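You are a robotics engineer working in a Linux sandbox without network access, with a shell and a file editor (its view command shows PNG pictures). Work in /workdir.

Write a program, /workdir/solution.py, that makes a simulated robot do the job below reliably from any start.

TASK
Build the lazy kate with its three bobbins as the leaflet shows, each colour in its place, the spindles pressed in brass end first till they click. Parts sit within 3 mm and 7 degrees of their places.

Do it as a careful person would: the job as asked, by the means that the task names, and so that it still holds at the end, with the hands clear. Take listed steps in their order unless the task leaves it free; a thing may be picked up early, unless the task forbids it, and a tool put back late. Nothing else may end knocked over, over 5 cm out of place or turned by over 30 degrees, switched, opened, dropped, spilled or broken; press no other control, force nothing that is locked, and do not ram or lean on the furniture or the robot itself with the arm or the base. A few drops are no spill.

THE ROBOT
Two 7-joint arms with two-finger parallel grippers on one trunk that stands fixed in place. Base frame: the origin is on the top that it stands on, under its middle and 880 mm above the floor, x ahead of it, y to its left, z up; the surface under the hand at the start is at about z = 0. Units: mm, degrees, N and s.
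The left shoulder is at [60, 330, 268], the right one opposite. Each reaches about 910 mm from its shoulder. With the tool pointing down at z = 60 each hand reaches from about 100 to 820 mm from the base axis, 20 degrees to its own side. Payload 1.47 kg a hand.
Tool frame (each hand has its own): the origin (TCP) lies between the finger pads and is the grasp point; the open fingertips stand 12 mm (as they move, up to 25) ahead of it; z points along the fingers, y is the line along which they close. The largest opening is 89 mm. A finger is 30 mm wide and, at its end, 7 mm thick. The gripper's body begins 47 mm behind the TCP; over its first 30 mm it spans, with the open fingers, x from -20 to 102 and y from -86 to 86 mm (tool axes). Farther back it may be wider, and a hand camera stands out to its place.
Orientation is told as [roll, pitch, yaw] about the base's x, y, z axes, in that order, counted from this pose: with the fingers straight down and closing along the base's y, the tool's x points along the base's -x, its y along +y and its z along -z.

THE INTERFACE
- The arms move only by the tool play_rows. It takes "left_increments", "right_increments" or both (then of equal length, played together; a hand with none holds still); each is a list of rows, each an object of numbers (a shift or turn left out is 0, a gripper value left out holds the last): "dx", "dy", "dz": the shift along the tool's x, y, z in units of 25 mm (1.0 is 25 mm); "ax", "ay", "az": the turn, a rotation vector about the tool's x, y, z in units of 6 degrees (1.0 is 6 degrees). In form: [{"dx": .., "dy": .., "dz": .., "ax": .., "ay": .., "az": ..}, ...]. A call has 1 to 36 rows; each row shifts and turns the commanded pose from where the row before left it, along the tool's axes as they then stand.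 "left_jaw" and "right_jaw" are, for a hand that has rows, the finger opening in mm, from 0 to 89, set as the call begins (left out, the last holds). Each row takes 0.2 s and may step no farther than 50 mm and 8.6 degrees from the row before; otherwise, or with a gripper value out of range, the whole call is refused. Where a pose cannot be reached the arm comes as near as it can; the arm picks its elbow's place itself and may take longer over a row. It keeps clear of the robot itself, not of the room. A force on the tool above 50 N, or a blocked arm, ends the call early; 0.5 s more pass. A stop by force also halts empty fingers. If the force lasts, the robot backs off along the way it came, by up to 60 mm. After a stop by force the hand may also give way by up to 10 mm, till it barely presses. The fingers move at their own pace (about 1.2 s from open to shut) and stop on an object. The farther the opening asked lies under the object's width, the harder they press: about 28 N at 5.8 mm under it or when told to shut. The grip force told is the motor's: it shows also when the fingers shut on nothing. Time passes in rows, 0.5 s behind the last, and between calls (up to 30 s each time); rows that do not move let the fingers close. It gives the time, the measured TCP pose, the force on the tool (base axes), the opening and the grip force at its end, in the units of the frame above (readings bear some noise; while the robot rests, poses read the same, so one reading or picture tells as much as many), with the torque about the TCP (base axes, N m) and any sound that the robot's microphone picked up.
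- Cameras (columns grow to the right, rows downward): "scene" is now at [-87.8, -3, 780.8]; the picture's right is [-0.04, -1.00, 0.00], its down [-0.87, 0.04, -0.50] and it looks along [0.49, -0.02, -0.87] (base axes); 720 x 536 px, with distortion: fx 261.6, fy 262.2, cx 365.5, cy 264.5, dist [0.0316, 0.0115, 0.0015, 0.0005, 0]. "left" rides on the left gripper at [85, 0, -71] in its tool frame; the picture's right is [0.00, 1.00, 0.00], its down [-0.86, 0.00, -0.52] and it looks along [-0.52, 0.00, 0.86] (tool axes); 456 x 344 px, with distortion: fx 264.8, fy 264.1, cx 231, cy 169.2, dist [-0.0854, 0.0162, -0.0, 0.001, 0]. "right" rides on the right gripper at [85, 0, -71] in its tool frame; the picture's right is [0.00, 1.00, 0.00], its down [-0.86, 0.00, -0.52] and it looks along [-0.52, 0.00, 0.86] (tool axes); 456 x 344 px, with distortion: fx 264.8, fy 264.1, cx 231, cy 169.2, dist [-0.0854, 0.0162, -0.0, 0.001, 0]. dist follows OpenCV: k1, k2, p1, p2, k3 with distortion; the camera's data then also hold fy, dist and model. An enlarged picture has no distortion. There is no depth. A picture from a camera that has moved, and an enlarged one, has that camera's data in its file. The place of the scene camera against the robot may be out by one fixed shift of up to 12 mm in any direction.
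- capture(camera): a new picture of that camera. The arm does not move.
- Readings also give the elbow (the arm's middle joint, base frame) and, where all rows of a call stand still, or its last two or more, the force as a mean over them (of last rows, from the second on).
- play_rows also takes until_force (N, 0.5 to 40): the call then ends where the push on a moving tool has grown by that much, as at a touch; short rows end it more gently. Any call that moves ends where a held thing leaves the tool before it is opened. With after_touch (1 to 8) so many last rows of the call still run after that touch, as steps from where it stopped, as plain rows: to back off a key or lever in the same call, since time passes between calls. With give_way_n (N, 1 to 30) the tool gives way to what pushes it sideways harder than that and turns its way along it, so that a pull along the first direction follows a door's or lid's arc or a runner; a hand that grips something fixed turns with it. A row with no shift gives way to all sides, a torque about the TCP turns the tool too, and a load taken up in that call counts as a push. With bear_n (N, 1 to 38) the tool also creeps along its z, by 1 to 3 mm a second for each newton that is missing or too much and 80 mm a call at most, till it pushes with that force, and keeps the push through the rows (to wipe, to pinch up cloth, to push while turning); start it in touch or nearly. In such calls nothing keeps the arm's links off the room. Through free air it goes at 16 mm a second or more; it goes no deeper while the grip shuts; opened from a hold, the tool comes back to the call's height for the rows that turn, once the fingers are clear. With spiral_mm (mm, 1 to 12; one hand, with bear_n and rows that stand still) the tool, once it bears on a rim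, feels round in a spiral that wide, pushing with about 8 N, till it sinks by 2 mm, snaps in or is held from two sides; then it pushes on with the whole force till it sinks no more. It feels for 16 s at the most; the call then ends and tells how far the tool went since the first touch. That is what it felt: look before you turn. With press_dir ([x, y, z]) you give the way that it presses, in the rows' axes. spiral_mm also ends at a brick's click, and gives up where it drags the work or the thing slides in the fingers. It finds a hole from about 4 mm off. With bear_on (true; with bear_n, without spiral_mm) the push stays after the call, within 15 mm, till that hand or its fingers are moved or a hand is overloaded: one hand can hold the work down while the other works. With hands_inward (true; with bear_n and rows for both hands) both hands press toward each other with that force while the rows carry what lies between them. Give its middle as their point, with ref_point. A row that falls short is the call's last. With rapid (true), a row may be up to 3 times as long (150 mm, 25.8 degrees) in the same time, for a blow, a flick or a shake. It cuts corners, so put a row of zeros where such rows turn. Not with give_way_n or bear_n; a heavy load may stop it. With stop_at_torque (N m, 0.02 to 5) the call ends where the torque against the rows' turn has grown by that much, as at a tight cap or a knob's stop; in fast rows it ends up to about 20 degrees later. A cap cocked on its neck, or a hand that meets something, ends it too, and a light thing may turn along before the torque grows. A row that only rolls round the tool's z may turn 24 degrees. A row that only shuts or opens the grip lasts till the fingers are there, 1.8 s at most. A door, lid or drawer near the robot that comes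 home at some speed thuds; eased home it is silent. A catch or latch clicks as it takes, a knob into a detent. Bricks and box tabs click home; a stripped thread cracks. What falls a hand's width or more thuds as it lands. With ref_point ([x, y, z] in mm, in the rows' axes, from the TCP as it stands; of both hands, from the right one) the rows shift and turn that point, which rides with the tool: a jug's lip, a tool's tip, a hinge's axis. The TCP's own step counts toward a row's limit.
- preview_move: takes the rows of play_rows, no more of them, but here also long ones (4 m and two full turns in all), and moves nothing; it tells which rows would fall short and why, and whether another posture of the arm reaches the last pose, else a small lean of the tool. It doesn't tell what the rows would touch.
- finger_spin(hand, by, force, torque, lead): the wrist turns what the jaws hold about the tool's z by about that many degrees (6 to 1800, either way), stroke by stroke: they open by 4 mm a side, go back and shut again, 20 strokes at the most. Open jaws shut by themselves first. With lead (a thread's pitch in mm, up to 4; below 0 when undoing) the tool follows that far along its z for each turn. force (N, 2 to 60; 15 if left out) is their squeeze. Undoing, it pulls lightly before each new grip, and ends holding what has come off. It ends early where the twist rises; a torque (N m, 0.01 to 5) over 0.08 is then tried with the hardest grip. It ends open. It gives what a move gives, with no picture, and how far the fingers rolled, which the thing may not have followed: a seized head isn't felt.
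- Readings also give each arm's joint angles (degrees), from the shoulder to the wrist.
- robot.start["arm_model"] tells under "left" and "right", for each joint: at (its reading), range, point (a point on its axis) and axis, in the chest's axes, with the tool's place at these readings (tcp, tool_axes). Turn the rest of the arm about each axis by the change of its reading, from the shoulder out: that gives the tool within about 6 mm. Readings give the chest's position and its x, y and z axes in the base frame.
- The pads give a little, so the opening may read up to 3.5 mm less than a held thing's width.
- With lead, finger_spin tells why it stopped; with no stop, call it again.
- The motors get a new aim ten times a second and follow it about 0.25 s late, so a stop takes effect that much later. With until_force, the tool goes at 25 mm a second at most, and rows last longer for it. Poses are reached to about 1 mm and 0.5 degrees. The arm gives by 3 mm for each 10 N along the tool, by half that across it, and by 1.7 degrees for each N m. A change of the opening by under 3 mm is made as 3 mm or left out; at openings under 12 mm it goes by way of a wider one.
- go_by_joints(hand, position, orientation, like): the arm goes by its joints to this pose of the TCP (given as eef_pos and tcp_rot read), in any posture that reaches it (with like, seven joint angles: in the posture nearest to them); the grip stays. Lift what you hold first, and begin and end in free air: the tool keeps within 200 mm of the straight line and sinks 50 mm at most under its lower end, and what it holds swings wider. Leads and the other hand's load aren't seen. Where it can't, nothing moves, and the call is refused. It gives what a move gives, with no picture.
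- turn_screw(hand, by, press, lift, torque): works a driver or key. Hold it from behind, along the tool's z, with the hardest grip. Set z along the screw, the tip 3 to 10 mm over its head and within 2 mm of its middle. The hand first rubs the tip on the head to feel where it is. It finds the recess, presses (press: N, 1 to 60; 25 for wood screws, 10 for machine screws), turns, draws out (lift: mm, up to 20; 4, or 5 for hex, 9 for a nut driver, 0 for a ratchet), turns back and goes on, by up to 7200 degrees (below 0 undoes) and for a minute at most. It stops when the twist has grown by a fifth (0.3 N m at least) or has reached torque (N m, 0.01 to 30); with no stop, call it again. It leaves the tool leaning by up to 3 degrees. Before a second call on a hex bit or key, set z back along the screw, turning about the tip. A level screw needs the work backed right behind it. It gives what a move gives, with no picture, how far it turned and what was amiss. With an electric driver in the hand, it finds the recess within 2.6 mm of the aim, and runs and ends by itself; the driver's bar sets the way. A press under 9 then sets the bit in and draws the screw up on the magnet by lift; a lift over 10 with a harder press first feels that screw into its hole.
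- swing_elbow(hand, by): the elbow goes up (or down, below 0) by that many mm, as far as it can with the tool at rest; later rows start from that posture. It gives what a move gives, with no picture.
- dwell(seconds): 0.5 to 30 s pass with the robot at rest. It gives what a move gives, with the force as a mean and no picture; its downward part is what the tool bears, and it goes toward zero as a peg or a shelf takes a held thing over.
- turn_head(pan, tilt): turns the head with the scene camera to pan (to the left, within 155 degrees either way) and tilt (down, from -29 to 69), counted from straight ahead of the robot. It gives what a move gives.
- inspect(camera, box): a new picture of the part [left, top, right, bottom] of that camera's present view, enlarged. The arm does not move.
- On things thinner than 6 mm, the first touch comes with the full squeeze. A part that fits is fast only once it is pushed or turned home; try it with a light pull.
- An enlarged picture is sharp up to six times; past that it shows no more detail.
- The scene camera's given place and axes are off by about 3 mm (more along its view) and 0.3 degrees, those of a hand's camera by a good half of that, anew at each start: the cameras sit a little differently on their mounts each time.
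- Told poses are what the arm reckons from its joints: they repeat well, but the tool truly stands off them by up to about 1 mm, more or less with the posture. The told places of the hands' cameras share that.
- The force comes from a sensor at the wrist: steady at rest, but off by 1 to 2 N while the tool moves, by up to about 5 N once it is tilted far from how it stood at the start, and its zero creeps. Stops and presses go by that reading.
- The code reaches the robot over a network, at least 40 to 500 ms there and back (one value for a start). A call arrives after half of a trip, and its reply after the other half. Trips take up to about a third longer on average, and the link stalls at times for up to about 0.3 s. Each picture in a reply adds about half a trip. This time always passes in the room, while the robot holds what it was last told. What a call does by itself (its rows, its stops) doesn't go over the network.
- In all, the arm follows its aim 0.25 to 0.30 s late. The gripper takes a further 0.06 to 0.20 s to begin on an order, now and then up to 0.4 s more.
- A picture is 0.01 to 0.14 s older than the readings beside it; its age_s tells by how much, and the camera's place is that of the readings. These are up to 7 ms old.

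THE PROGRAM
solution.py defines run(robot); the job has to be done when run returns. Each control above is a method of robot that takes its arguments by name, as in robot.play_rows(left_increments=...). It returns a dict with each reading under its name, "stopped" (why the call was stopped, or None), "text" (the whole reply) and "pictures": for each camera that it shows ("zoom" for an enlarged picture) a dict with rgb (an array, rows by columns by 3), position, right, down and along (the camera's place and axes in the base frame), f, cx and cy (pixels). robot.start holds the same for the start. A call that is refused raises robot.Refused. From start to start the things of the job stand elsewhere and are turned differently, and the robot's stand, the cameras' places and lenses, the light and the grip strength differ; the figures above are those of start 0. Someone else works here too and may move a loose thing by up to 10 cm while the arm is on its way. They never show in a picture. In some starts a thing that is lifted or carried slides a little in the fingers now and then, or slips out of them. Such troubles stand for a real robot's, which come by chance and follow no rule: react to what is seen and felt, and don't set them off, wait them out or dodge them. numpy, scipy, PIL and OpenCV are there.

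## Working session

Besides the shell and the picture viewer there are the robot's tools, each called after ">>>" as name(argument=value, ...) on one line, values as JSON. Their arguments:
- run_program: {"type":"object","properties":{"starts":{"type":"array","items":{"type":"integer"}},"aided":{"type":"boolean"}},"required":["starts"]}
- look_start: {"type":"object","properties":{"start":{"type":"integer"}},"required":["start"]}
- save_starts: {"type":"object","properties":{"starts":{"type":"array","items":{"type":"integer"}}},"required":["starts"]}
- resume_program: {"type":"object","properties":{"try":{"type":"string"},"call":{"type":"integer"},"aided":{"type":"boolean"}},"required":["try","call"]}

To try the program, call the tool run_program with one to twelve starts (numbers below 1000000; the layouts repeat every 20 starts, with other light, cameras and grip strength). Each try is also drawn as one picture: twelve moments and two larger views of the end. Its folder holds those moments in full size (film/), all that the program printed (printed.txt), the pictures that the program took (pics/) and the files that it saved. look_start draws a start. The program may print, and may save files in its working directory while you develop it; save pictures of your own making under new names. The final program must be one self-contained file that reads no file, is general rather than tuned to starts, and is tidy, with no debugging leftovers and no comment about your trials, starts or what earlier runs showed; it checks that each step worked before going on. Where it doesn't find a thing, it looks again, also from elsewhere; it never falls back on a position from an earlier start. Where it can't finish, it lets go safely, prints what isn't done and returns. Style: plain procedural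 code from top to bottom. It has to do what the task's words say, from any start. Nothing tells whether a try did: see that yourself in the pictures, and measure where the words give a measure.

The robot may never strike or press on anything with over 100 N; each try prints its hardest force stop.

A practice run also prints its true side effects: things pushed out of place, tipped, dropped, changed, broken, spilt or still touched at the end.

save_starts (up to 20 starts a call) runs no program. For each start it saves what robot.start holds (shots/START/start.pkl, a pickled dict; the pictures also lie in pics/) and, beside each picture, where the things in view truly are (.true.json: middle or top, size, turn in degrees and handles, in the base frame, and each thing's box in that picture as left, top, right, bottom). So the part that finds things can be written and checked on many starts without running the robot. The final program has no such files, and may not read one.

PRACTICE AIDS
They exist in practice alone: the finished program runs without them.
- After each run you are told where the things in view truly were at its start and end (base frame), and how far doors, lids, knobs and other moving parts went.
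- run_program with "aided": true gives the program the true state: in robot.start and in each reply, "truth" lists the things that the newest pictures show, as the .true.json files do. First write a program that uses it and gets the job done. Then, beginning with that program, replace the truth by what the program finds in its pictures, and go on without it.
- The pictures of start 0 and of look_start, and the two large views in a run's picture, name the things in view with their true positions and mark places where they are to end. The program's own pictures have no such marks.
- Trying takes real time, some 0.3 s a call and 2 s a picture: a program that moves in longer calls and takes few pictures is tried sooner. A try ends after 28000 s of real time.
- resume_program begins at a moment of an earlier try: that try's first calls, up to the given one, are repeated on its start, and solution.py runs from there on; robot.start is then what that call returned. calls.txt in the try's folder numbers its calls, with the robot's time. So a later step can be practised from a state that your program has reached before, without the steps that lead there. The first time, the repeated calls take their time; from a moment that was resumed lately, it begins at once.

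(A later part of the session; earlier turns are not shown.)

```bash
cd /workdir; ls; cat dev/lib0.py; cat dev/geo.py; cat dev/e6.py; cat mont.py; ls runs
```

```text
dev
dump.py
dump.txt
m1.png
m2.png
mk.sh
mont.py
pics
runs
shots
solution.py
start0
import numpy as np, pickle, json
from scipy.spatial.transform import Rotation as Rot
from PIL import Image
R0=np.diag([-1.,1,-1])
LOG=open('log.txt','w')
def log(*a):
    print(*a,file=LOG); LOG.flush()
def rpy(r,p,y): return Rot.from_euler('xyz',[r,p,y],degrees=True).as_matrix()@R0
def ori(yaw=0,tilt=0):
    # tilt>0: camera side goes up
    return Rot.from_euler('z',yaw,degrees=True).as_matrix()@Rot.from_euler('y',tilt,degrees=True).as_matrix()@R0
class S: pass
def init(robot):
    S.robot=robot; S.r=dict(robot.start); S.n=0; S.cmd={h:pose(h) for h in('left','right')}
    S.start=dict(robot.start); S.start['pictures']=dict(S.start.get('pictures') or {})
    for c in ('scene','left','right'):
        if c not in S.start['pictures']: S.start['pictures'][c]=robot.capture(camera=c)['pictures'][c]
def call(name,**k):
    r=getattr(S.robot,name)(**k); S.n+=1
    if 'left_eef_pos' in r: S.r=r
    return r
def pose(h): return np.array(S.r[h+'_eef_pos'],float), rpy(*S.r[h+'_tcp_rot'])
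def rows(p0,Ra,p1,Rb,step=25,astep=7,n=None):
    rv=Rot.from_matrix(Ra.T@Rb).as_rotvec(degrees=True)
    d=np.array(p1,float)-p0
    if n is None: n=int(max(1,np.ceil(np.linalg.norm(d)/step),np.ceil(np.linalg.norm(rv)/astep)))
    out=[];R=Ra
    for i in range(n):
        t=R.T@d/n/25; a=rv/n/6
        out.append(dict(dx=t[0],dy=t[1],dz=t[2],ax=a[0],ay=a[1],az=a[2]))
        R=R@Rot.from_rotvec(rv/n,degrees=True).as_matrix()
    return [{k:float(v) for k,v in o.items()} for o in out]
def brief(h,r=None):
    r=r or S.r
    return f"#{S.n} t={r['t']} {h} p={r[h+'_eef_pos']} r={r[h+'_tcp_rot']} F={r[h+'_contact_force']} M={r[h+'_moment']} w={r[h+'_width']} g={r[h+'_grip_force']} st={(r['stopped'] or '')[:60][17:]}"
def extra(r):
    return [l for l in r['text'].split('\n') if not l.startswith(('stopped','t:','left_','right_','chest','head','left joints','right joints'))]
def move(h,p=None,R=None,jaw=None,step=25,astep=7,n=None,hold=0,**k):
    p0,Ra=S.cmd[h] if k.pop('keep',False) else pose(h)
    p=p0 if p is None else np.array(p,float); R=Ra if R is None else R
    rs=rows(p0,Ra,p,R,step,astep,n)+[{}]*hold
    for i in range(0,len(rs),36):
        a={h+'_increments':rs[i:i+36],**k}
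        if jaw is not None: a[h+'_jaw']=jaw
        r=call('play_rows',**a)
        log(brief(h),'err',np.round(pose(h)[0]-p,1),extra(r))
        if r['stopped']: break
    S.cmd[h]=pose(h) if r['stopped'] or 'bear_n' in k else (p,R)
    return r
def grip(h,w,n=1):
    r=call('play_rows',**{h+'_increments':[{}]*n,h+'_jaw':w}); log(brief(h),extra(r)); return r
def keep(name,r,p):
    Image.fromarray(p['rgb']).save(name+'.png')
    pickle.dump(dict(pic=p,state={k:v for k,v in S.r.items() if k not in('pictures','arm_model')},truth=r.get('truth')),open(name+'.pkl','wb'))
def cap(c,name):
    r=call('capture',camera=c); p=r['pictures'][c]; keep(name,r,p); setattr(S,'cam_'+c,p); return r
def zoom(c,box,name):
    r=call('inspect',camera=c,box=[int(round(b)) for b in box]); p=r['pictures']['zoom']; keep(name,r,p); return r
def campose(c):
    s=S.start['pictures'][c]
    if c=='scene': return getattr(S,'cam_scene',s)
    p0=np.array(S.start[c+'_eef_pos']);Ra=rpy(*S.start[c+'_tcp_rot']);p,R=pose(c);D=R@Ra.T
    return dict(s,position=p+D@(s['position']-p0),right=D@s['right'],down=D@s['down'],along=D@s['along'])
def proj(c,P):
    d=np.array(P,float)-c['position']; z=d@c['along']; x=d@c['right']/z; y=d@c['down']/z
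    if 'dist' in c:
        k=c['dist']; r2=x*x+y*y; f=1+k[0]*r2+k[1]*r2*r2
        x,y=x*f+2*k[2]*x*y+k[3]*(r2+2*x*x),y*f+k[2]*(r2+2*y*y)+2*k[3]*x*y
    return np.array([c['f']*x+c['cx'],c.get('fy',c['f'])*y+c['cy']]),z
def zoom_at(c,P,half,name):
    cam=campose(c);(u,v),z=proj(cam,P); s=half*cam['f']/z; H,W=cam['rgb'].shape[:2]
    return zoom(c,[max(0,u-s*4/3),max(0,v-s),min(W,u+s*4/3),min(H,v+s)],name)

def fine(h,p,R):
    for i in range(5):
        move(h,p,R)
        if np.abs(pose(h)[0]-p)[:2].max()<0.45: break
def tipz(w): return 12-42.04+55*np.sqrt(1-((w/2-8.935)/55)**2)
import numpy as np,pickle,cv2
def load(f): return pickle.load(open(f+'.pkl','rb'))['pic']
def ray(c,u,v):
    if 'dist' in c:
        K=np.array([[c['f'],0,c['cx']],[0,c['fy'],c['cy']],[0,0,1]])
        x,y=cv2.undistortPoints(np.array([[[u,v]]],float),K,np.array(c['dist'],float))[0,0]
    else: x,y=(u-c['cx'])/c['f'],(v-c['cy'])/c['f']
    d=c['along']+x*c['right']+y*c['down']; return d/np.linalg.norm(d)
def onz(c,u,v,z):
    d=ray(c,u,v); return c['position']+d*(z-c['position'][2])/d[2]
def onx(c,u,v,x):
    d=ray(c,u,v); return c['position']+d*(x-c['position'][0])/d[0]
def tri(obs):
    A=np.zeros((3,3));b=np.zeros(3)
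    for c,u,v in obs:
        d=ray(c,u,v);M=np.eye(3)-np.outer(d,d);A+=M;b+=M@c['position']
    return np.linalg.solve(A,b)
np.set_printoptions(precision=2,suppress=True,linewidth=150)
def run(robot):
    init(robot)
    like={'left':[47,-44,-37,128,-25,90,-161],'right':[55,-45,-50,128,-33,90,-161]}
    for h,s in(('left',1),('right',-1)):
        try:
            r=call('go_by_joints',hand=h,position=[330,400*s,340],orientation=[0,0,0],like=like[h]); log(r['text'])
        except robot.Refused as e: log('refused',e)
    call('turn_head',pan=0,tilt=58)
    r=cap('scene','full')
    c=S.cam_scene
    P=np.array([proj(c,[x,y,0])[0] for x in(140,620) for y in(-640,620)])
    u0,u1=P[:,0].min(),P[:,0].max(); v0,v1=P[:,1].min(),P[:,1].max(); w=(u1-u0)/3
    for i in range(3): zoom('scene',[u0+i*w-3,v0,u0+(i+1)*w+3,v1],f'tile{i}')
    zoom_at('scene',[560,-130,130],230,'leaf')
    if abs(robot.start['left_eef_pos'][1]-126.1)<.2 and abs(robot.start['left_eef_pos'][0]-370.7)<.2:
        move('right',[330,-120,330],ori(0),jaw=24)
        move('left',[330,120,330],ori(-60,-40))
        move('left',[330,120,380],ori(-90,-60))
        cap('left','side'); zoom_at('left',[330,-120,380],110,'sidez')
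        move('right',[330,-120,330],ori(-90))
        zoom_at('left',[330,-120,380],110,'frontz')
        grip('right',66)
        zoom_at('left',[330,-120,380],110,'frontz2')
import sys
from PIL import Image, ImageDraw
def mont(files,out,cols,crop=None,scale=1.0,labels=None):
    ims=[Image.open(f).convert('RGB') if isinstance(f,str) else Image.fromarray(f) for f in files]
    if crop: ims=[i.crop(crop) for i in ims]
    if scale!=1: ims=[i.resize((int(i.width*scale),int(i.height*scale)),Image.LANCZOS) for i in ims]
    w=max(i.width for i in ims);h=max(i.height for i in ims)
    rows=(len(ims)+cols-1)//cols
    M=Image.new('RGB',(w*cols,h*rows))
    for k,i in enumerate(ims):
        M.paste(i,((k%cols)*w,(k//cols)*h))
        lab=labels[k] if labels else (files[k][-28:] if isinstance(files[k],str) else str(k))
        d=ImageDraw.Draw(M); d.rectangle([(k%cols)*w,(k//cols)*h,(k%cols)*w+6*len(lab)+4,(k//cols)*h+11],fill=(0,0,0)); d.text(((k%cols)*w+2,(k//cols)*h),lab,fill=(255,255,0))
    M.save(out)
if __name__=='__main__':
    mont(sys.argv[4:],sys.argv[1],int(sys.argv[2]),scale=float(sys.argv[3]))
002_start1
003_start0
004_start0
004_start1
004_start2
004_start3
004_start4
004_start5
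004_start6
004_start7
004_start8
004_start9
005_start0
006_start0
007_start0
008_start0
009_start0
010_start0
011_start0
011_start26
011_start27
```

```bash
cd /workdir; cat dump.txt | head -150; cat dev/e4.py dev/e5.py | head -250
```

```text
== start 0
   bobbin core [395.0, -47.0, 52.0] [22.0, 21.0, 80.0] -101.0 0 [12.0, 92.0] 
   bobbin core [431.0, 370.0, 52.0] [22.0, 21.0, 80.0] 31.0 0 [12.0, 92.0] 
   bobbin core [534.0, 115.0, 10.0] [22.0, 21.0, 80.0] -85.0 90 [-4.0, 25.0] 
   bobbin end disc [340.0, -440.0, 18.0] [56.0, 56.0, 11.0] -105.0 0 [12.0, 23.0] 
   bobbin end disc [355.0, -313.0, 18.0] [56.0, 56.0, 11.0] -90.0 0 [12.0, 23.0] 
   bobbin end disc [355.0, -225.0, 18.0] [56.0, 56.0, 11.0] -90.0 0 [12.0, 23.0] 
   bobbin pulley [268.0, 214.0, 20.0] [56.0, 56.0, 16.0] -171.0 0 [12.0, 28.0] 
   bobbin pulley [279.0, 355.0, 20.0] [56.0, 56.0, 16.0] -90.0 0 [12.0, 28.0] 
   bobbin pulley [363.0, 269.0, 20.0] [56.0, 56.0, 16.0] 88.0 0 [12.0, 28.0] 
   felt brake pad [276.0, -256.0, 16.0] [32.0, 30.0, 8.0] 98.0 0 [12.0, 20.0] 
   felt brake pad [339.0, -96.0, 16.0] [32.0, 30.0, 8.0] -80.0 0 [12.0, 20.0] 
   felt brake pad [381.0, 72.0, 16.0] [32.0, 30.0, 8.0] 70.0 0 [12.0, 20.0] 
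   spindle knob [191.0, 121.0, 26.0] [24.0, 24.0, 27.0] -124.0 0 [12.0, 39.0] 
   spindle knob [347.0, 130.0, 26.0] [24.0, 24.0, 27.0] 70.0 0 [12.0, 39.0] 
   spindle knob [389.0, 7.0, 26.0] [24.0, 24.0, 27.0] -87.0 0 [12.0, 39.0] 
   top bar [435.0, -15.0, 17.0] [210.0, 24.0, 10.0] -90.0 0 [12.0, 22.0] 
== start 1
   bobbin core [193.0, 145.0, 52.0] [22.0, 21.0, 80.0] 153.0 0 [12.0, 92.0] 
   bobbin core [353.0, 22.0, 52.0] [22.0, 21.0, 80.0] -81.0 0 [12.0, 92.0] 
   bobbin core [417.0, 226.0, 52.0] [22.0, 21.0, 80.0] 31.0 0 [12.0, 92.0] 
   bobbin end disc [341.0, -454.0, 18.0] [56.0, 56.0, 11.0] 85.0 0 [12.0, 23.0] 
   bobbin end disc [355.0, -225.0, 18.0] [56.0, 56.0, 11.0] -90.0 0 [12.0, 23.0] 
   bobbin end disc [381.0, -304.0, 18.0] [56.0, 56.0, 11.0] 77.0 0 [12.0, 23.0] 
   bobbin pulley [355.0, 155.0, 20.0] [56.0, 56.0, 16.0] -90.0 0 [12.0, 28.0] 
   bobbin pulley [355.0, 243.0, 20.0] [56.0, 56.0, 16.0] -90.0 0 [12.0, 28.0] 
   bobbin pulley [404.0, 363.0, 20.0] [56.0, 56.0, 16.0] -17.0 0 [12.0, 28.0] 
   felt brake pad [285.0, 173.0, 16.0] [32.0, 30.0, 8.0] 110.0 0 [12.0, 20.0] 
   felt brake pad [346.0, -52.0, 16.0] [32.0, 30.0, 8.0] -70.0 0 [12.0, 20.0] 
   felt brake pad [365.0, 65.0, 16.0] [32.0, 30.0, 8.0] -90.0 0 [12.0, 20.0] 
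   spindle knob [204.0, -238.0, 26.0] [24.0, 24.0, 27.0] 31.0 0 [12.0, 39.0] 
   spindle knob [245.0, -392.0, 26.0] [24.0, 24.0, 27.0] -18.0 0 [12.0, 39.0] 
   spindle knob [274.0, 281.0, 26.0] [24.0, 24.0, 27.0] -138.0 0 [12.0, 39.0] 
   top bar [435.0, -15.0, 17.0] [210.0, 24.0, 10.0] -90.0 0 [12.0, 22.0] 
== start 2
   bobbin core [234.0, 173.0, 52.0] [22.0, 21.0, 80.0] -46.0 0 [12.0, 92.0] 
   bobbin core [381.0, 268.0, 52.0] [22.0, 21.0, 80.0] -75.0 0 [12.0, 92.0] 
   bobbin core [431.0, 338.0, 52.0] [22.0, 21.0, 80.0] 171.0 0 [12.0, 92.0] 
   bobbin end disc [282.0, -347.0, 18.0] [56.0, 56.0, 11.0] -96.0 0 [12.0, 23.0] 
   bobbin end disc [371.0, -419.0, 18.0] [56.0, 56.0, 11.0] -136.0 0 [12.0, 23.0] 
   bobbin end disc [384.0, -295.0, 18.0] [56.0, 56.0, 11.0] -93.0 0 [12.0, 23.0] 
   bobbin pulley [298.0, 363.0, 20.0] [56.0, 56.0, 16.0] -174.0 0 [12.0, 28.0] 
   bobbin pulley [310.0, 246.0, 20.0] [56.0, 56.0, 16.0] -89.0 0 [12.0, 28.0] 
   bobbin pulley [334.0, 149.0, 20.0] [56.0, 56.0, 16.0] 162.0 0 [12.0, 28.0] 
   felt brake pad [210.0, 124.0, 16.0] [32.0, 30.0, 8.0] -97.0 0 [12.0, 20.0] 
   felt brake pad [337.0, -208.0, 16.0] [32.0, 30.0, 8.0] 50.0 0 [12.0, 20.0] 
   felt brake pad [363.0, -76.0, 16.0] [32.0, 30.0, 8.0] -88.0 0 [12.0, 20.0] 
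   spindle knob [199.0, -237.0, 26.0] [24.0, 24.0, 27.0] 56.0 0 [12.0, 39.0] 
   spindle knob [360.0, 390.0, 26.0] [24.0, 24.0, 27.0] -140.0 0 [12.0, 39.0] 
   spindle knob [420.0, 122.0, 26.0] [24.0, 24.0, 27.0] 74.0 0 [12.0, 39.0] 
   top bar [435.0, -15.0, 17.0] [210.0, 24.0, 10.0] -90.0 0 [12.0, 22.0] 
== start 3
   bobbin core [222.0, 105.0, 52.0] [22.0, 21.0, 80.0] 154.0 0 [12.0, 92.0] 
   bobbin core [433.0, 71.0, 52.0] [22.0, 21.0, 80.0] -163.0 0 [12.0, 92.0] 
   bobbin core [527.0, 24.0, 10.0] [22.0, 21.0, 80.0] 85.0 90 [-4.0, 25.0] 
   bobbin end disc [215.0, -288.0, 18.0] [56.0, 56.0, 11.0] 144.0 0 [12.0, 23.0] 
   bobbin end disc [350.0, -554.0, 6.0] [56.0, 56.0, 11.0] 106.0 0 [0.0, 11.0] 
   bobbin end disc [399.0, -446.0, 18.0] [56.0, 56.0, 11.0] 1.0 0 [12.0, 23.0] 
   bobbin pulley [271.0, 232.0, 20.0] [56.0, 56.0, 16.0] -155.0 0 [12.0, 28.0] 
   bobbin pulley [364.0, 347.0, 20.0] [56.0, 56.0, 16.0] 0.0 0 [12.0, 28.0] 
   bobbin pulley [365.0, 188.0, 20.0] [56.0, 56.0, 16.0] -138.0 0 [12.0, 28.0] 
   felt brake pad [272.0, 329.0, 16.0] [32.0, 30.0, 8.0] 105.0 0 [12.0, 20.0] 
   felt brake pad [344.0, -129.0, 16.0] [32.0, 30.0, 8.0] 13.0 0 [12.0, 20.0] 
   felt brake pad [375.0, -13.0, 16.0] [32.0, 30.0, 8.0] 51.0 0 [12.0, 20.0] 
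   spindle knob [292.0, -327.0, 26.0] [24.0, 24.0, 27.0] 69.0 0 [12.0, 39.0] 
   spindle knob [350.0, -271.0, 26.0] [24.0, 24.0, 27.0] -77.0 0 [12.0, 39.0] 
   spindle knob [375.0, 45.0, 26.0] [24.0, 24.0, 27.0] -58.0 0 [12.0, 39.0] 
   top bar [435.0, -65.0, 17.0] [210.0, 24.0, 10.0] -90.0 0 [12.0, 22.0] 
== start 4
   bobbin core [282.0, 118.0, 52.0] [22.0, 21.0, 80.0] 20.0 0 [12.0, 92.0] 
   bobbin core [334.0, -136.0, 52.0] [22.0, 21.0, 80.0] 12.0 0 [12.0, 92.0] 
   bobbin core [439.0, 325.0, 52.0] [22.0, 21.0, 80.0] 47.0 0 [12.0, 92.0] 
   bobbin end disc [310.0, -460.0, 18.0] [56.0, 56.0, 11.0] 131.0 0 [12.0, 23.0] 
   bobbin end disc [310.0, -321.0, 18.0] [56.0, 56.0, 11.0] -5.0 0 [12.0, 23.0] 
   bobbin end disc [355.0, -225.0, 18.0] [56.0, 56.0, 11.0] -90.0 0 [12.0, 23.0] 
   bobbin pulley [274.0, 194.0, 20.0] [56.0, 56.0, 16.0] -169.0 0 [12.0, 28.0] 
   bobbin pulley [298.0, 398.0, 20.0] [56.0, 56.0, 16.0] -56.0 0 [12.0, 28.0] 
   bobbin pulley [374.0, 162.0, 20.0] [56.0, 56.0, 16.0] -78.0 0 [12.0, 28.0] 
   felt brake pad [229.0, -195.0, 16.0] [32.0, 30.0, 8.0] 18.0 0 [12.0, 20.0] 
   felt brake pad [337.0, 286.0, 16.0] [32.0, 30.0, 8.0] 0.0 0 [12.0, 20.0] 
   felt brake pad [357.0, 72.0, 16.0] [32.0, 30.0, 8.0] 77.0 0 [12.0, 20.0] 
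   spindle knob [188.0, -242.0, 26.0] [24.0, 24.0, 27.0] -96.0 0 [12.0, 39.0] 
   spindle knob [295.0, 264.0, 26.0] [24.0, 24.0, 27.0] 3.0 0 [12.0, 39.0] 
   spindle knob [395.0, -166.0, 26.0] [24.0, 24.0, 27.0] -25.0 0 [12.0, 39.0] 
   top bar [435.0, -15.0, 17.0] [210.0, 24.0, 10.0] -90.0 0 [12.0, 22.0] 
== start 5
   bobbin core [299.0, 401.0, 52.0] [22.0, 21.0, 80.0] -98.0 0 [12.0, 92.0] 
   bobbin core [365.0, 51.0, 52.0] [22.0, 21.0, 80.0] -3.0 0 [12.0, 92.0] 
   bobbin core [416.0, 247.0, 52.0] [22.0, 21.0, 80.0] -44.0 0 [12.0, 92.0] 
   bobbin end disc [288.0, -313.0, 18.0] [56.0, 56.0, 11.0] 115.0 0 [12.0, 23.0] 
   bobbin end disc [299.0, -412.0, 18.0] [56.0, 56.0, 11.0] 59.0 0 [12.0, 23.0] 
   bobbin end disc [355.0, -225.0, 18.0] [56.0, 56.0, 11.0] -90.0 0 [12.0, 23.0] 
   bobbin pulley [347.0, 157.0, 20.0] [56.0, 56.0, 16.0] -177.0 0 [12.0, 28.0] 
   bobbin pulley [355.0, 243.0, 20.0] [56.0, 56.0, 16.0] -90.0 0 [12.0, 28.0] 
   bobbin pulley [424.0, 326.0, 20.0] [56.0, 56.0, 16.0] -160.0 0 [12.0, 28.0] 
   felt brake pad [283.0, 221.0, 16.0] [32.0, 30.0, 8.0] -97.0 0 [12.0, 20.0] 
   felt brake pad [365.0, -65.0, 16.0] [32.0, 30.0, 8.0] -90.0 0 [12.0, 20.0] 
   felt brake pad [365.0, 0.0, 16.0] [32.0, 30.0, 8.0] -90.0 0 [12.0, 20.0] 
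   spindle knob [208.0, -197.0, 26.0] [24.0, 24.0, 27.0] 158.0 0 [12.0, 39.0] 
   spindle knob [255.0, -215.0, 26.0] [24.0, 24.0, 27.0] -57.0 0 [12.0, 39.0] 
   spindle knob [295.0, 348.0, 26.0] [24.0, 24.0, 27.0] -46.0 0 [12.0, 39.0] 
   top bar [435.0, -15.0, 17.0] [210.0, 24.0, 10.0] -90.0 0 [12.0, 22.0] 
== start 6
   bobbin core [263.0, 274.0, 52.0] [22.0, 21.0, 80.0] 98.0 0 [12.0, 92.0] 
   bobbin core [283.0, 358.0, 52.0] [22.0, 21.0, 80.0] -33.0 0 [12.0, 92.0] 
   bobbin core [370.0, 400.0, 52.0] [22.0, 21.0, 80.0] -176.0 0 [12.0, 92.0] 
   bobbin end disc [327.0, -192.0, 18.0] [56.0, 56.0, 11.0] -30.0 0 [12.0, 23.0] 
   bobbin end disc [329.0, -317.0, 18.0] [56.0, 56.0, 11.0] 45.0 0 [12.0, 23.0] 
   bobbin end disc [433.0, -338.0, 18.0] [56.0, 56.0, 11.0] -91.0 0 [12.0, 23.0] 
   bobbin pulley [355.0, 255.0, 20.0] [56.0, 56.0, 16.0] -90.0 0 [12.0, 28.0] 
   bobbin pulley [355.0, 343.0, 20.0] [56.0, 56.0, 16.0] -90.0 0 [12.0, 28.0] 
   bobbin pulley [397.0, 478.0, 20.0] [56.0, 56.0, 16.0] -165.0 0 [12.0, 28.0] 
   felt brake pad [176.0, 241.0, 16.0] [32.0, 30.0, 8.0] 169.0 0 [12.0, 20.0] 
   felt brake pad [365.0, 35.0, 16.0] [32.0, 30.0, 8.0] -90.0 0 [12.0, 20.0] 
   felt brake pad [365.0, 100.0, 16.0] [32.0, 30.0, 8.0] -90.0 0 [12.0, 20.0] 
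   spindle knob [202.0, -99.0, 26.0] [24.0, 24.0, 27.0] -83.0 0 [12.0, 39.0] 
   spindle knob [338.0, -10.0, 26.0] [24.0, 24.0, 27.0] -172.0 0 [12.0, 39.0] 
   top bar [435.0, 85.0, 17.0] [210.0, 24.0, 10.0] -90.0 0 [12.0, 22.0] 
   yarn guide post [435.0, -240.0, 74.0] [27.0, 14.0, 117.0] -90.0 0 [16.0, 133.0] 
== start 7
   bobbin core [194.0, 23.0, 52.0] [22.0, 21.0, 80.0] -95.0 0 [12.0, 92.0] 
   bobbin core [336.0, 10.0, 52.0] [22.0, 21.0, 80.0] -70.0 0 [12.0, 92.0] 
   bobbin core [390.0, 132.0, 52.0] [22.0, 21.0, 80.0] 35.0 0 [12.0, 92.0] 
   bobbin end disc [333.0, -567.0, 18.0] [56.0, 56.0, 11.0] -25.0 0 [12.0, 23.0] 
   bobbin end disc [371.0, -340.0, 18.0] [56.0, 56.0, 11.0] 89.0 0 [12.0, 23.0] 
   bobbin end disc [424.0, -533.0, 18.0] [56.0, 56.0, 11.0] 127.0 0 [12.0, 23.0] 
   bobbin pulley [335.0, 125.0, 20.0] [56.0, 56.0, 16.0] -2.0 0 [12.0, 28.0] 
   bobbin pulley [355.0, 231.0, 20.0] [56.0, 56.0, 16.0] -90.0 0 [12.0, 28.0] 
   bobbin pulley [375.0, 314.0, 17.0] [56.0, 56.0, 16.0] -132.0 21 [-4.0, 39.0] 
   felt brake pad [295.0, 218.0, 16.0] [32.0, 30.0, 8.0] -163.0 0 [12.0, 20.0] 
   felt brake pad [350.0, -40.0, 16.0] [32.0, 30.0, 8.0] -162.0 0 [12.0, 20.0] 
   felt brake pad [478.0, 64.0, 11.0] [32.0, 30.0, 8.0] -150.0 28 [-3.0, 25.0] 
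   spindle knob [341.0, -129.0, 26.0] [24.0, 24.0, 27.0] -76.0 0 [12.0, 39.0] 
   spindle knob [347.0, -235.0, 26.0] [24.0, 24.0, 27.0] 135.0 0 [12.0, 39.0] 
   spindle knob [417.0, 238.0, 26.0] [24.0, 24.0, 27.0] -69.0 0 [12.0, 39.0] 
   top bar [435.0, -115.0, 17.0] [210.0, 24.0, 10.0] -90.0 0 [12.0, 22.0] 
== start 8
   bobbin core [283.0, 340.0, 52.0] [22.0, 21.0, 80.0] 67.0 0 [12.0, 92.0] 
   bobbin core [383.0, -58.0, 52.0] [22.0, 21.0, 80.0] 127.0 0 [12.0, 92.0] 
   bobbin core [444.0, 281.0, 52.0] [22.0, 21.0, 80.0] -142.0 0 [12.0, 92.0] 
   bobbin end disc [288.0, -288.0, 18.0] [56.0, 56.0, 11.0] -80.0 0 [12.0, 23.0] 
   bobbin end disc [337.0, -450.0, 18.0] [56.0, 56.0, 11.0] 78.0 0 [12.0, 23.0] 
   bobbin end disc [376.0, -170.0, 18.0] [56.0, 56.0, 11.0] 169.0 0 [12.0, 23.0] 
   bobbin pulley [269.0, 215.0, 20.0] [56.0, 56.0, 16.0] -110.0 0 [12.0, 28.0] 
   bobbin pulley [343.0, 299.0, 20.0] [56.0, 56.0, 16.0] 94.0 0 [12.0, 28.0] 
   bobbin pulley [355.0, 155.0, 20.0] [56.0, 56.0, 16.0] -90.0 0 [12.0, 28.0] 
   felt brake pad [233.0, 131.0, 16.0] [32.0, 30.0, 8.0] 9.0 0 [12.0, 20.0] 
   felt brake pad [368.0, 83.0, 16.0] [32.0, 30.0, 8.0] -15.0 0 [12.0, 20.0] 
   felt brake pad [398.0, -279.0, 16.0] [32.0, 30.0, 8.0] -95.0 0 [12.0, 20.0] 
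   spindle knob [383.0, -364.0, 26.0] [24.0, 24.0, 27.0] 11.0 0 [12.0, 39.0] 
def run(robot):
    init(robot)
    park={'left':[380,400,300],'right':[380,-400,300]}
    move('left',park['left'])
    h='right'
    R=ori(-90)
    for i,(ys,yb) in enumerate([(-195,50),(-240,-35),(-285,-120)]):
        log('# spindle',i)
        move(h,[435,ys,240],R,jaw=26)
        fine(h,[435,ys,185],R)
        move(h,[435,ys,145],R,step=15,until_force=6)
        grip(h,0)
        move(h,[435,ys,305],R)
        move(h,[265,yb,305],R)
        fine(h,[265.3,yb,172],R)
        move(h,[265.3,yb,136],R,step=3,until_force=6)
        r=move(h,[265.3,yb,134],R,step=1,until_force=22,keep=True)
        grip(h,26)
        move(h,[265,yb,260],R)
    def job(h,name,p,yaw,w,top,ztip,yb,zseat,ztcp_min,push=0):
        log('# job',name)
        R=ori(yaw); R2=ori(-55 if h=='right' else 55)
        z=ztip+tipz(w)
        move(h,[p[0],p[1],240],R,jaw=w+16)
        move(h,[p[0],p[1],top+40],R)
        move(h,[p[0],p[1],z],R,step=10,until_force=6)
        grip(h,w-8)
        move(h,[p[0],p[1],240],R)
        cap(h,name+'_held'); zoom(h,[231-90,250-90,231+90,250+45],name+'_heldz')
        below=z-12
        move(h,[265,yb,173+below+25],R2)
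        fine(h,[265,yb,173+below+5],R2)
        move(h,[265,yb,max(ztcp_min,zseat+below-3)],R2,step=5,until_force=6)
        if push:
            move(h,[265,yb,zseat+below-12],R2,step=1,until_force=push,keep=True)
            move(h,hold=2)
        log('bottom at',pose(h)[0][2]-below)
        grip(h,w+10)
        move(h,[265,yb,240],R2)
    job('right','pad0',(276,-256),0,31,20,13.2,-120,38,131)
    job('right','pad1',(339,-96),0,31,20,13.2,-35,38,131)
    move('right',park['right'],ori(0))
    job('left','pad2',(381,72),0,31,20,13.2,50,38,131)
    job('left','pul0',(268,214),0,56,28,13.5,-120,46,131)
    job('left','pul1',(363,269),0,56,28,13.5,-35,46,131)
    job('left','pul2',(279,355),0,56,28,13.5,50,46,131)
    job('left','core0',(431,370),0,21.5,92,64,-120,57,0,18)
    job('left','core1',(395,-47),0,21.5,92,64,-35,57,0,18)
    move('left',park['left'],ori(0))
    zoom_at('scene',[265,-35,100],130,'done_scene')
def run(robot):
    init(robot)
    park={'left':[380,400,300],'right':[380,-400,300]}
    h='left'
    log('# job lying')
    R=ori(5,-20)
    d=np.array([np.cos(np.radians(5)),np.sin(np.radians(5)),0])
    g=np.array([534,115,10.5])-28*d
    p=g-R[:,2]*19
    p[2]=1.5+25*np.cos(np.radians(20))+15*np.sin(np.radians(20))
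    move(h,p-R[:,2]*150,R,jaw=36)
    cap(h,'ly0')
    move(h,p-R[:,2]*40,R)
    move(h,p,R,step=8,until_force=6)
    zoom_at('scene',p+[0,0,50],120,'ly_scene')
    grip(h,10)
    off=pose(h)[1].T@(np.array([534,115,10.5])-pose(h)[0])
    move(h,p-R[:,2]*180,R)
    cap(h,'ly1')
    move(h,[380,230,260],ori(60,0))
    R2=ori(130,70)
    p0,Ra=pose(h)
    q=np.array([330,230,52.])-R2@off
    r=call('preview_move',left_increments=rows(p0,Ra,q+[0,0,100],R2,n=1)); log(r['text'])
    move(h,q+[0,0,100],R2)
    log(S.r['text'])
    move(h,q+[0,0,10],R2)
    move(h,q+[0,0,-5],R2,step=3,until_force=3)
    cap(h,'ly2')
    zoom_at('scene',q+[-50,50,20],170,'ly_scene2')
    grip(h,40)
    move(h,pose(h)[0]-R2[:,2]*60,R2)
    move(h,pose(h)[0]+[0,0,120],R2)
    move(h,[330,230,260],ori(60,0))
    def job(h,name,p,yaw,w,top,ztip,yb,zseat,push=0,yaw2=None,xb=265.5):
        log('# job',name)
        R=ori(yaw); R2=ori(yaw2 if yaw2 is not None else -55 if h=='right' else 55)
        z=ztip+tipz(w)
        move(h,[p[0],p[1],240],R,jaw=w+16)
        move(h,[p[0],p[1],top+40],R)
        move(h,[p[0],p[1],z],R,step=10,until_force=6)
        grip(h,w-8)
        move(h,[p[0],p[1],240],R)
        cap(h,name+'_held'); zoom(h,[231-90,250-100,231+90,250+35],name+'_heldz')
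        below=z-12
        move(h,[xb,yb,178+below+25],R2)
        fine(h,[xb,yb,178+below+5],R2)
        move(h,[xb,yb,zseat+below-3],R2,step=5,until_force=6)
        log('bottom at',pose(h)[0][2]-below)
        if push:
            move(h,[xb,yb,zseat+below-12],R2,step=1,until_force=push,keep=True)
            move(h,hold=2)
        log('bottom at',pose(h)[0][2]-below)
        grip(h,w+10)
        move(h,[265,yb,260],R2)
    job('left','core2',(330,230),0,21.5,92,64,50.5,57)
    move('left',park['left'],ori(0))
    job('right','disc0',(355,-225),0,56,23,13.5,-119.5,130,14)
    job('right','disc1',(355,-313),0,56,23,13.5,-34.5,130,14)
    job('right','disc2',(340,-440),-20,56,23,13.5,50.5,130,14)
    move('right',[220,-35,250],ori(0,-20)); cap('right','v1'); zoom_at('right',[265,-35,155],35,'v1z')
    job('right','bar',(435,-15),-90,24,22,13.5,-34.5,143,14,-90)
    job('right','knob0',(389,7),0,24,39,14,-119.5,153,20)
    move('right',park['right'],ori(0))
    job('left','knob1',(347,130),0,24,39,14,-34.5,153,20)
    job('left','knob2',(191,121),90,24,39,14,50.5,153,20)
    move('left',park['left'],ori(0))
    h='right';R=ori(0)
    log('# job post')
    move(h,[435,-340,260],R,jaw=42)
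    move(h,[435,-340,170],R)
    cap(h,'post0')
    move(h,[435,-340,92],R,step=10,until_force=6)
    grip(h,10)
    zoom_at('scene',[435,-340,100],90,'post_scene')
    move(h,[435,-340,290],R)
    cap(h,'post1')
    move(h,[203,-300,290],R)
    move(h,[203,-34.5,290],R)
    fine(h,[203.5,-34.5,122],R)
    zoom_at(h,[203,-35,38],25,'post2')
    move(h,[203.5,-34.5,85],R,step=3,until_force=6)
    move(h,[203.5,-34.5,80],R,step=1,until_force=20,keep=True)
    grip(h,40)
    move(h,[203,-34.5,290],R,until_force=6)
    move('right',park['right'],ori(0))
    zoom_at('scene',[265,-35,100],130,'done_scene')
```

View /workdir/start0/pics/000_scene.png

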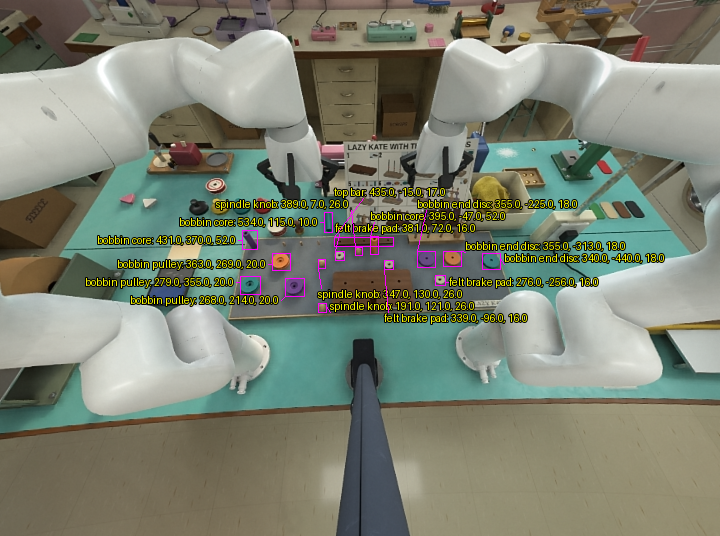

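```bash
cd /workdir; ls runs/011_start0 runs/005_start0 runs/008_start0 runs/010_start0 runs/007_start0| head -300 | tr '\n' ' '; python mont.py m1.png 2 1.0 runs/011_start0/tile0.png runs/011_start0/tile1.png runs/011_start0/tile2.png runs/011_start0/leaf.png; cat shots/0/pics/000_scene.true.json | head -60
```

```text
runs/005_start0: bar.pkl bar.png base_full.pkl base_full.png base_full2.pkl base_full2.png base_hole.pkl base_hole.png base_hole2.pkl base_hole2.png calls.txt core_lying.pkl core_lying.png film film.png fingers_open.pkl fingers_open.png hand_tilt.pkl hand_tilt.png knob.pkl knob.png log.txt mortise.pkl mortise.png pad.pkl pad.png pad_full.pkl pad_full.png pics post.pkl post.png printed.txt pul_full.pkl pul_full.png pulley.pkl pulley.png rack_full.pkl rack_full.png rack_side.pkl rack_side.png rack_top.pkl rack_top.png solution.py sp_bot.pkl sp_bot.png sp_top.pkl sp_top.png sp_top2.pkl sp_top2.png  runs/007_start0: calls.txt done.pkl done.png done_scene.pkl done_scene.png film film.png held.pkl held.png held_end.pkl held_end.png held_scene.pkl held_scene.png log.txt over_hole.pkl over_hole.png pics pre.pkl pre.png pre_z.pkl pre_z.png printed.txt solution.py  runs/008_start0: calls.txt core0_held.pkl core0_held.png core0_heldz.pkl core0_heldz.png core1_held.pkl core1_held.png core1_heldz.pkl core1_heldz.png done_scene.pkl done_scene.png film film.png log.txt pad0_held.pkl pad0_held.png pad0_heldz.pkl pad0_heldz.png pad1_held.pkl pad1_held.png pad1_heldz.pkl pad1_heldz.png pad2_held.pkl pad2_held.png pad2_heldz.pkl pad2_heldz.png pics printed.txt pul0_held.pkl pul0_held.png pul0_heldz.pkl pul0_heldz.png pul1_held.pkl pul1_held.png pul1_heldz.pkl pul1_heldz.png pul2_held.pkl pul2_held.png pul2_heldz.pkl pul2_heldz.png solution.py  runs/010_start0: bar_held.pkl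 bar_held.png bar_heldz.pkl bar_heldz.png calls.txt core2_held.pkl core2_held.png core2_heldz.pkl core2_heldz.png disc0_held.pkl disc0_held.png disc0_heldz.pkl disc0_heldz.png disc1_held.pkl disc1_held.png disc1_heldz.pkl disc1_heldz.png disc2_held.pkl disc2_held.png disc2_heldz.pkl disc2_heldz.png done_scene.pkl done_scene.png film film.png knob0_held.pkl knob0_held.png knob0_heldz.pkl knob0_heldz.png knob1_held.pkl knob1_held.png knob1_heldz.pkl knob1_heldz.png knob2_held.pkl knob2_held.png knob2_heldz.pkl knob2_heldz.png log.txt ly0.pkl ly0.png ly1.pkl ly1.png ly2.pkl ly2.png ly_scene.pkl ly_scene.png ly_scene2.pkl ly_scene2.png pics post0.pkl post0.png post1.pkl post1.png post2.pkl post2.png post_scene.pkl post_scene.png printed.txt solution.py v1.pkl v1.png v1z.pkl v1z.png  runs/011_start0: calls.txt film film.png frontz.pkl frontz.png frontz2.pkl frontz2.png full.pkl full.png leaf.pkl leaf.png log.txt pics printed.txt side.pkl side.png sidez.pkl sidez.png solution.py tile0.pkl tile0.png tile1.pkl tile1.png tile2.pkl tile2.png {"time_s": 0.0, "things": [{"name": "felt brake pad", "centre": [381.0, 72.0, 16.0], "size": [32.0, 30.0, 8.0], "yaw": 70.0, "tilt": 0, "foot_top_z": [12.0, 20.0], "box": [335, 251, 344, 260]}, {"name": "bobbin pulley", "centre": [279.0, 355.0, 20.0], "size": [56.0, 56.0, 16.0], "yaw": -90.0, "tilt": 0, "foot_top_z": [12.0, 28.0], "box": [240, 276, 260, 294]}, {"name": "bobbin core", "centre": [534.0, 115.0, 10.0], "size": [22.0, 21.0, 80.0], "yaw": -85.0, "tilt": 90, "foot_top_z": [-4.0, 25.0], "box": [324, 212, 332, 232]}, {"name": "bobbin end disc", "centre": [340.0, -440.0, 18.0], "size": [56.0, 56.0, 11.0], "yaw": -105.0, "tilt": 0, "foot_top_z": [12.0, 23.0], "box": [482, 253, 500, 269]}, {"name": "spindle knob", "centre": [347.0, 130.0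, 26.0], "size": [24.0, 24.0, 27.0], "yaw": 70.0, "tilt": 0, "foot_top_z": [12.0, 39.0], "box": [318, 259, 325, 268]}, {"name": "felt brake pad", "centre": [276.0, -256.0, 16.0], "size": [32.0, 30.0, 8.0], "yaw": 98.0, "tilt": 0, "foot_top_z": [12.0, 20.0], "box": [435, 275, 445, 285]}, {"name": "bobbin pulley", "centre": [363.0, 269.0, 20.0], "size": [56.0, 56.0, 16.0], "yaw": 88.0, "tilt": 0, "foot_top_z": [12.0, 28.0], "box": [272, 253, 290, 270]}, {"name": "bobbin core", "centre": [395.0, -47.0, 52.0], "size": [22.0, 21.0, 80.0], "yaw": -101.0, "tilt": 0, "foot_top_z": [12.0, 92.0], "box": [370, 236, 378, 254]}, {"name": "bobbin end disc", "centre": [355.0, -313.0, 18.0], "size": [56.0, 56.0, 11.0], "yaw": -90.0, "tilt": 0, "foot_top_z": [12.0, 23.0], "box": [443, 251, 461, 266]}, {"name": "spindle knob", "centre": [191.0, 121.0, 26.0], "size": [24.0, 24.0, 27.0], "yaw": -124.0, "tilt": 0, "foot_top_z": [12.0, 39.0], "box": [318, 303, 326, 312]}, {"name": "felt brake pad", "centre": [339.0, -96.0, 16.0], "size": [32.0, 30.0, 8.0], "yaw": -80.0, "tilt": 0, "foot_top_z": [12.0, 20.0], "box": [384, 260, 393, 269]}, {"name": "bobbin pulley", "centre": [268.0, 214.0, 20.0], "size": [56.0, 56.0, 16.0], "yaw": -171.0, "tilt": 0, "foot_top_z": [12.0, 28.0], "box": [285, 278, 304, 296]}, {"name": "bobbin core", "centre": [431.0, 370.0, 52.0], "size": [22.0, 21.0, 80.0], "yaw": 31.0, "tilt": 0, "foot_top_z": [12.0, 92.0], "box": [242, 230, 257, 249]}, {"name": "bobbin end disc", "centre": [355.0, -225.0, 18.0], "size": [56.0, 56.0, 11.0], "yaw": -90.0, "tilt": 0, "foot_top_z": [12.0, 23.0], "box": [417, 251, 435, 267]}, {"name": "spindle knob", "centre": [389.0, 7.0, 26.0], "size": [24.0, 24.0, 27.0], "yaw": -87.0, "tilt": 0, "foot_top_z": [12.0, 39.0], "box": [355, 247, 362,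 255]}, {"name": "top bar", "centre": [435.0, -15.0, 17.0], "size": [210.0, 24.0, 10.0], "yaw": -90.0, "tilt": 0, "foot_top_z": [12.0, 22.0], "box": [334, 237, 393, 246]}]}
```

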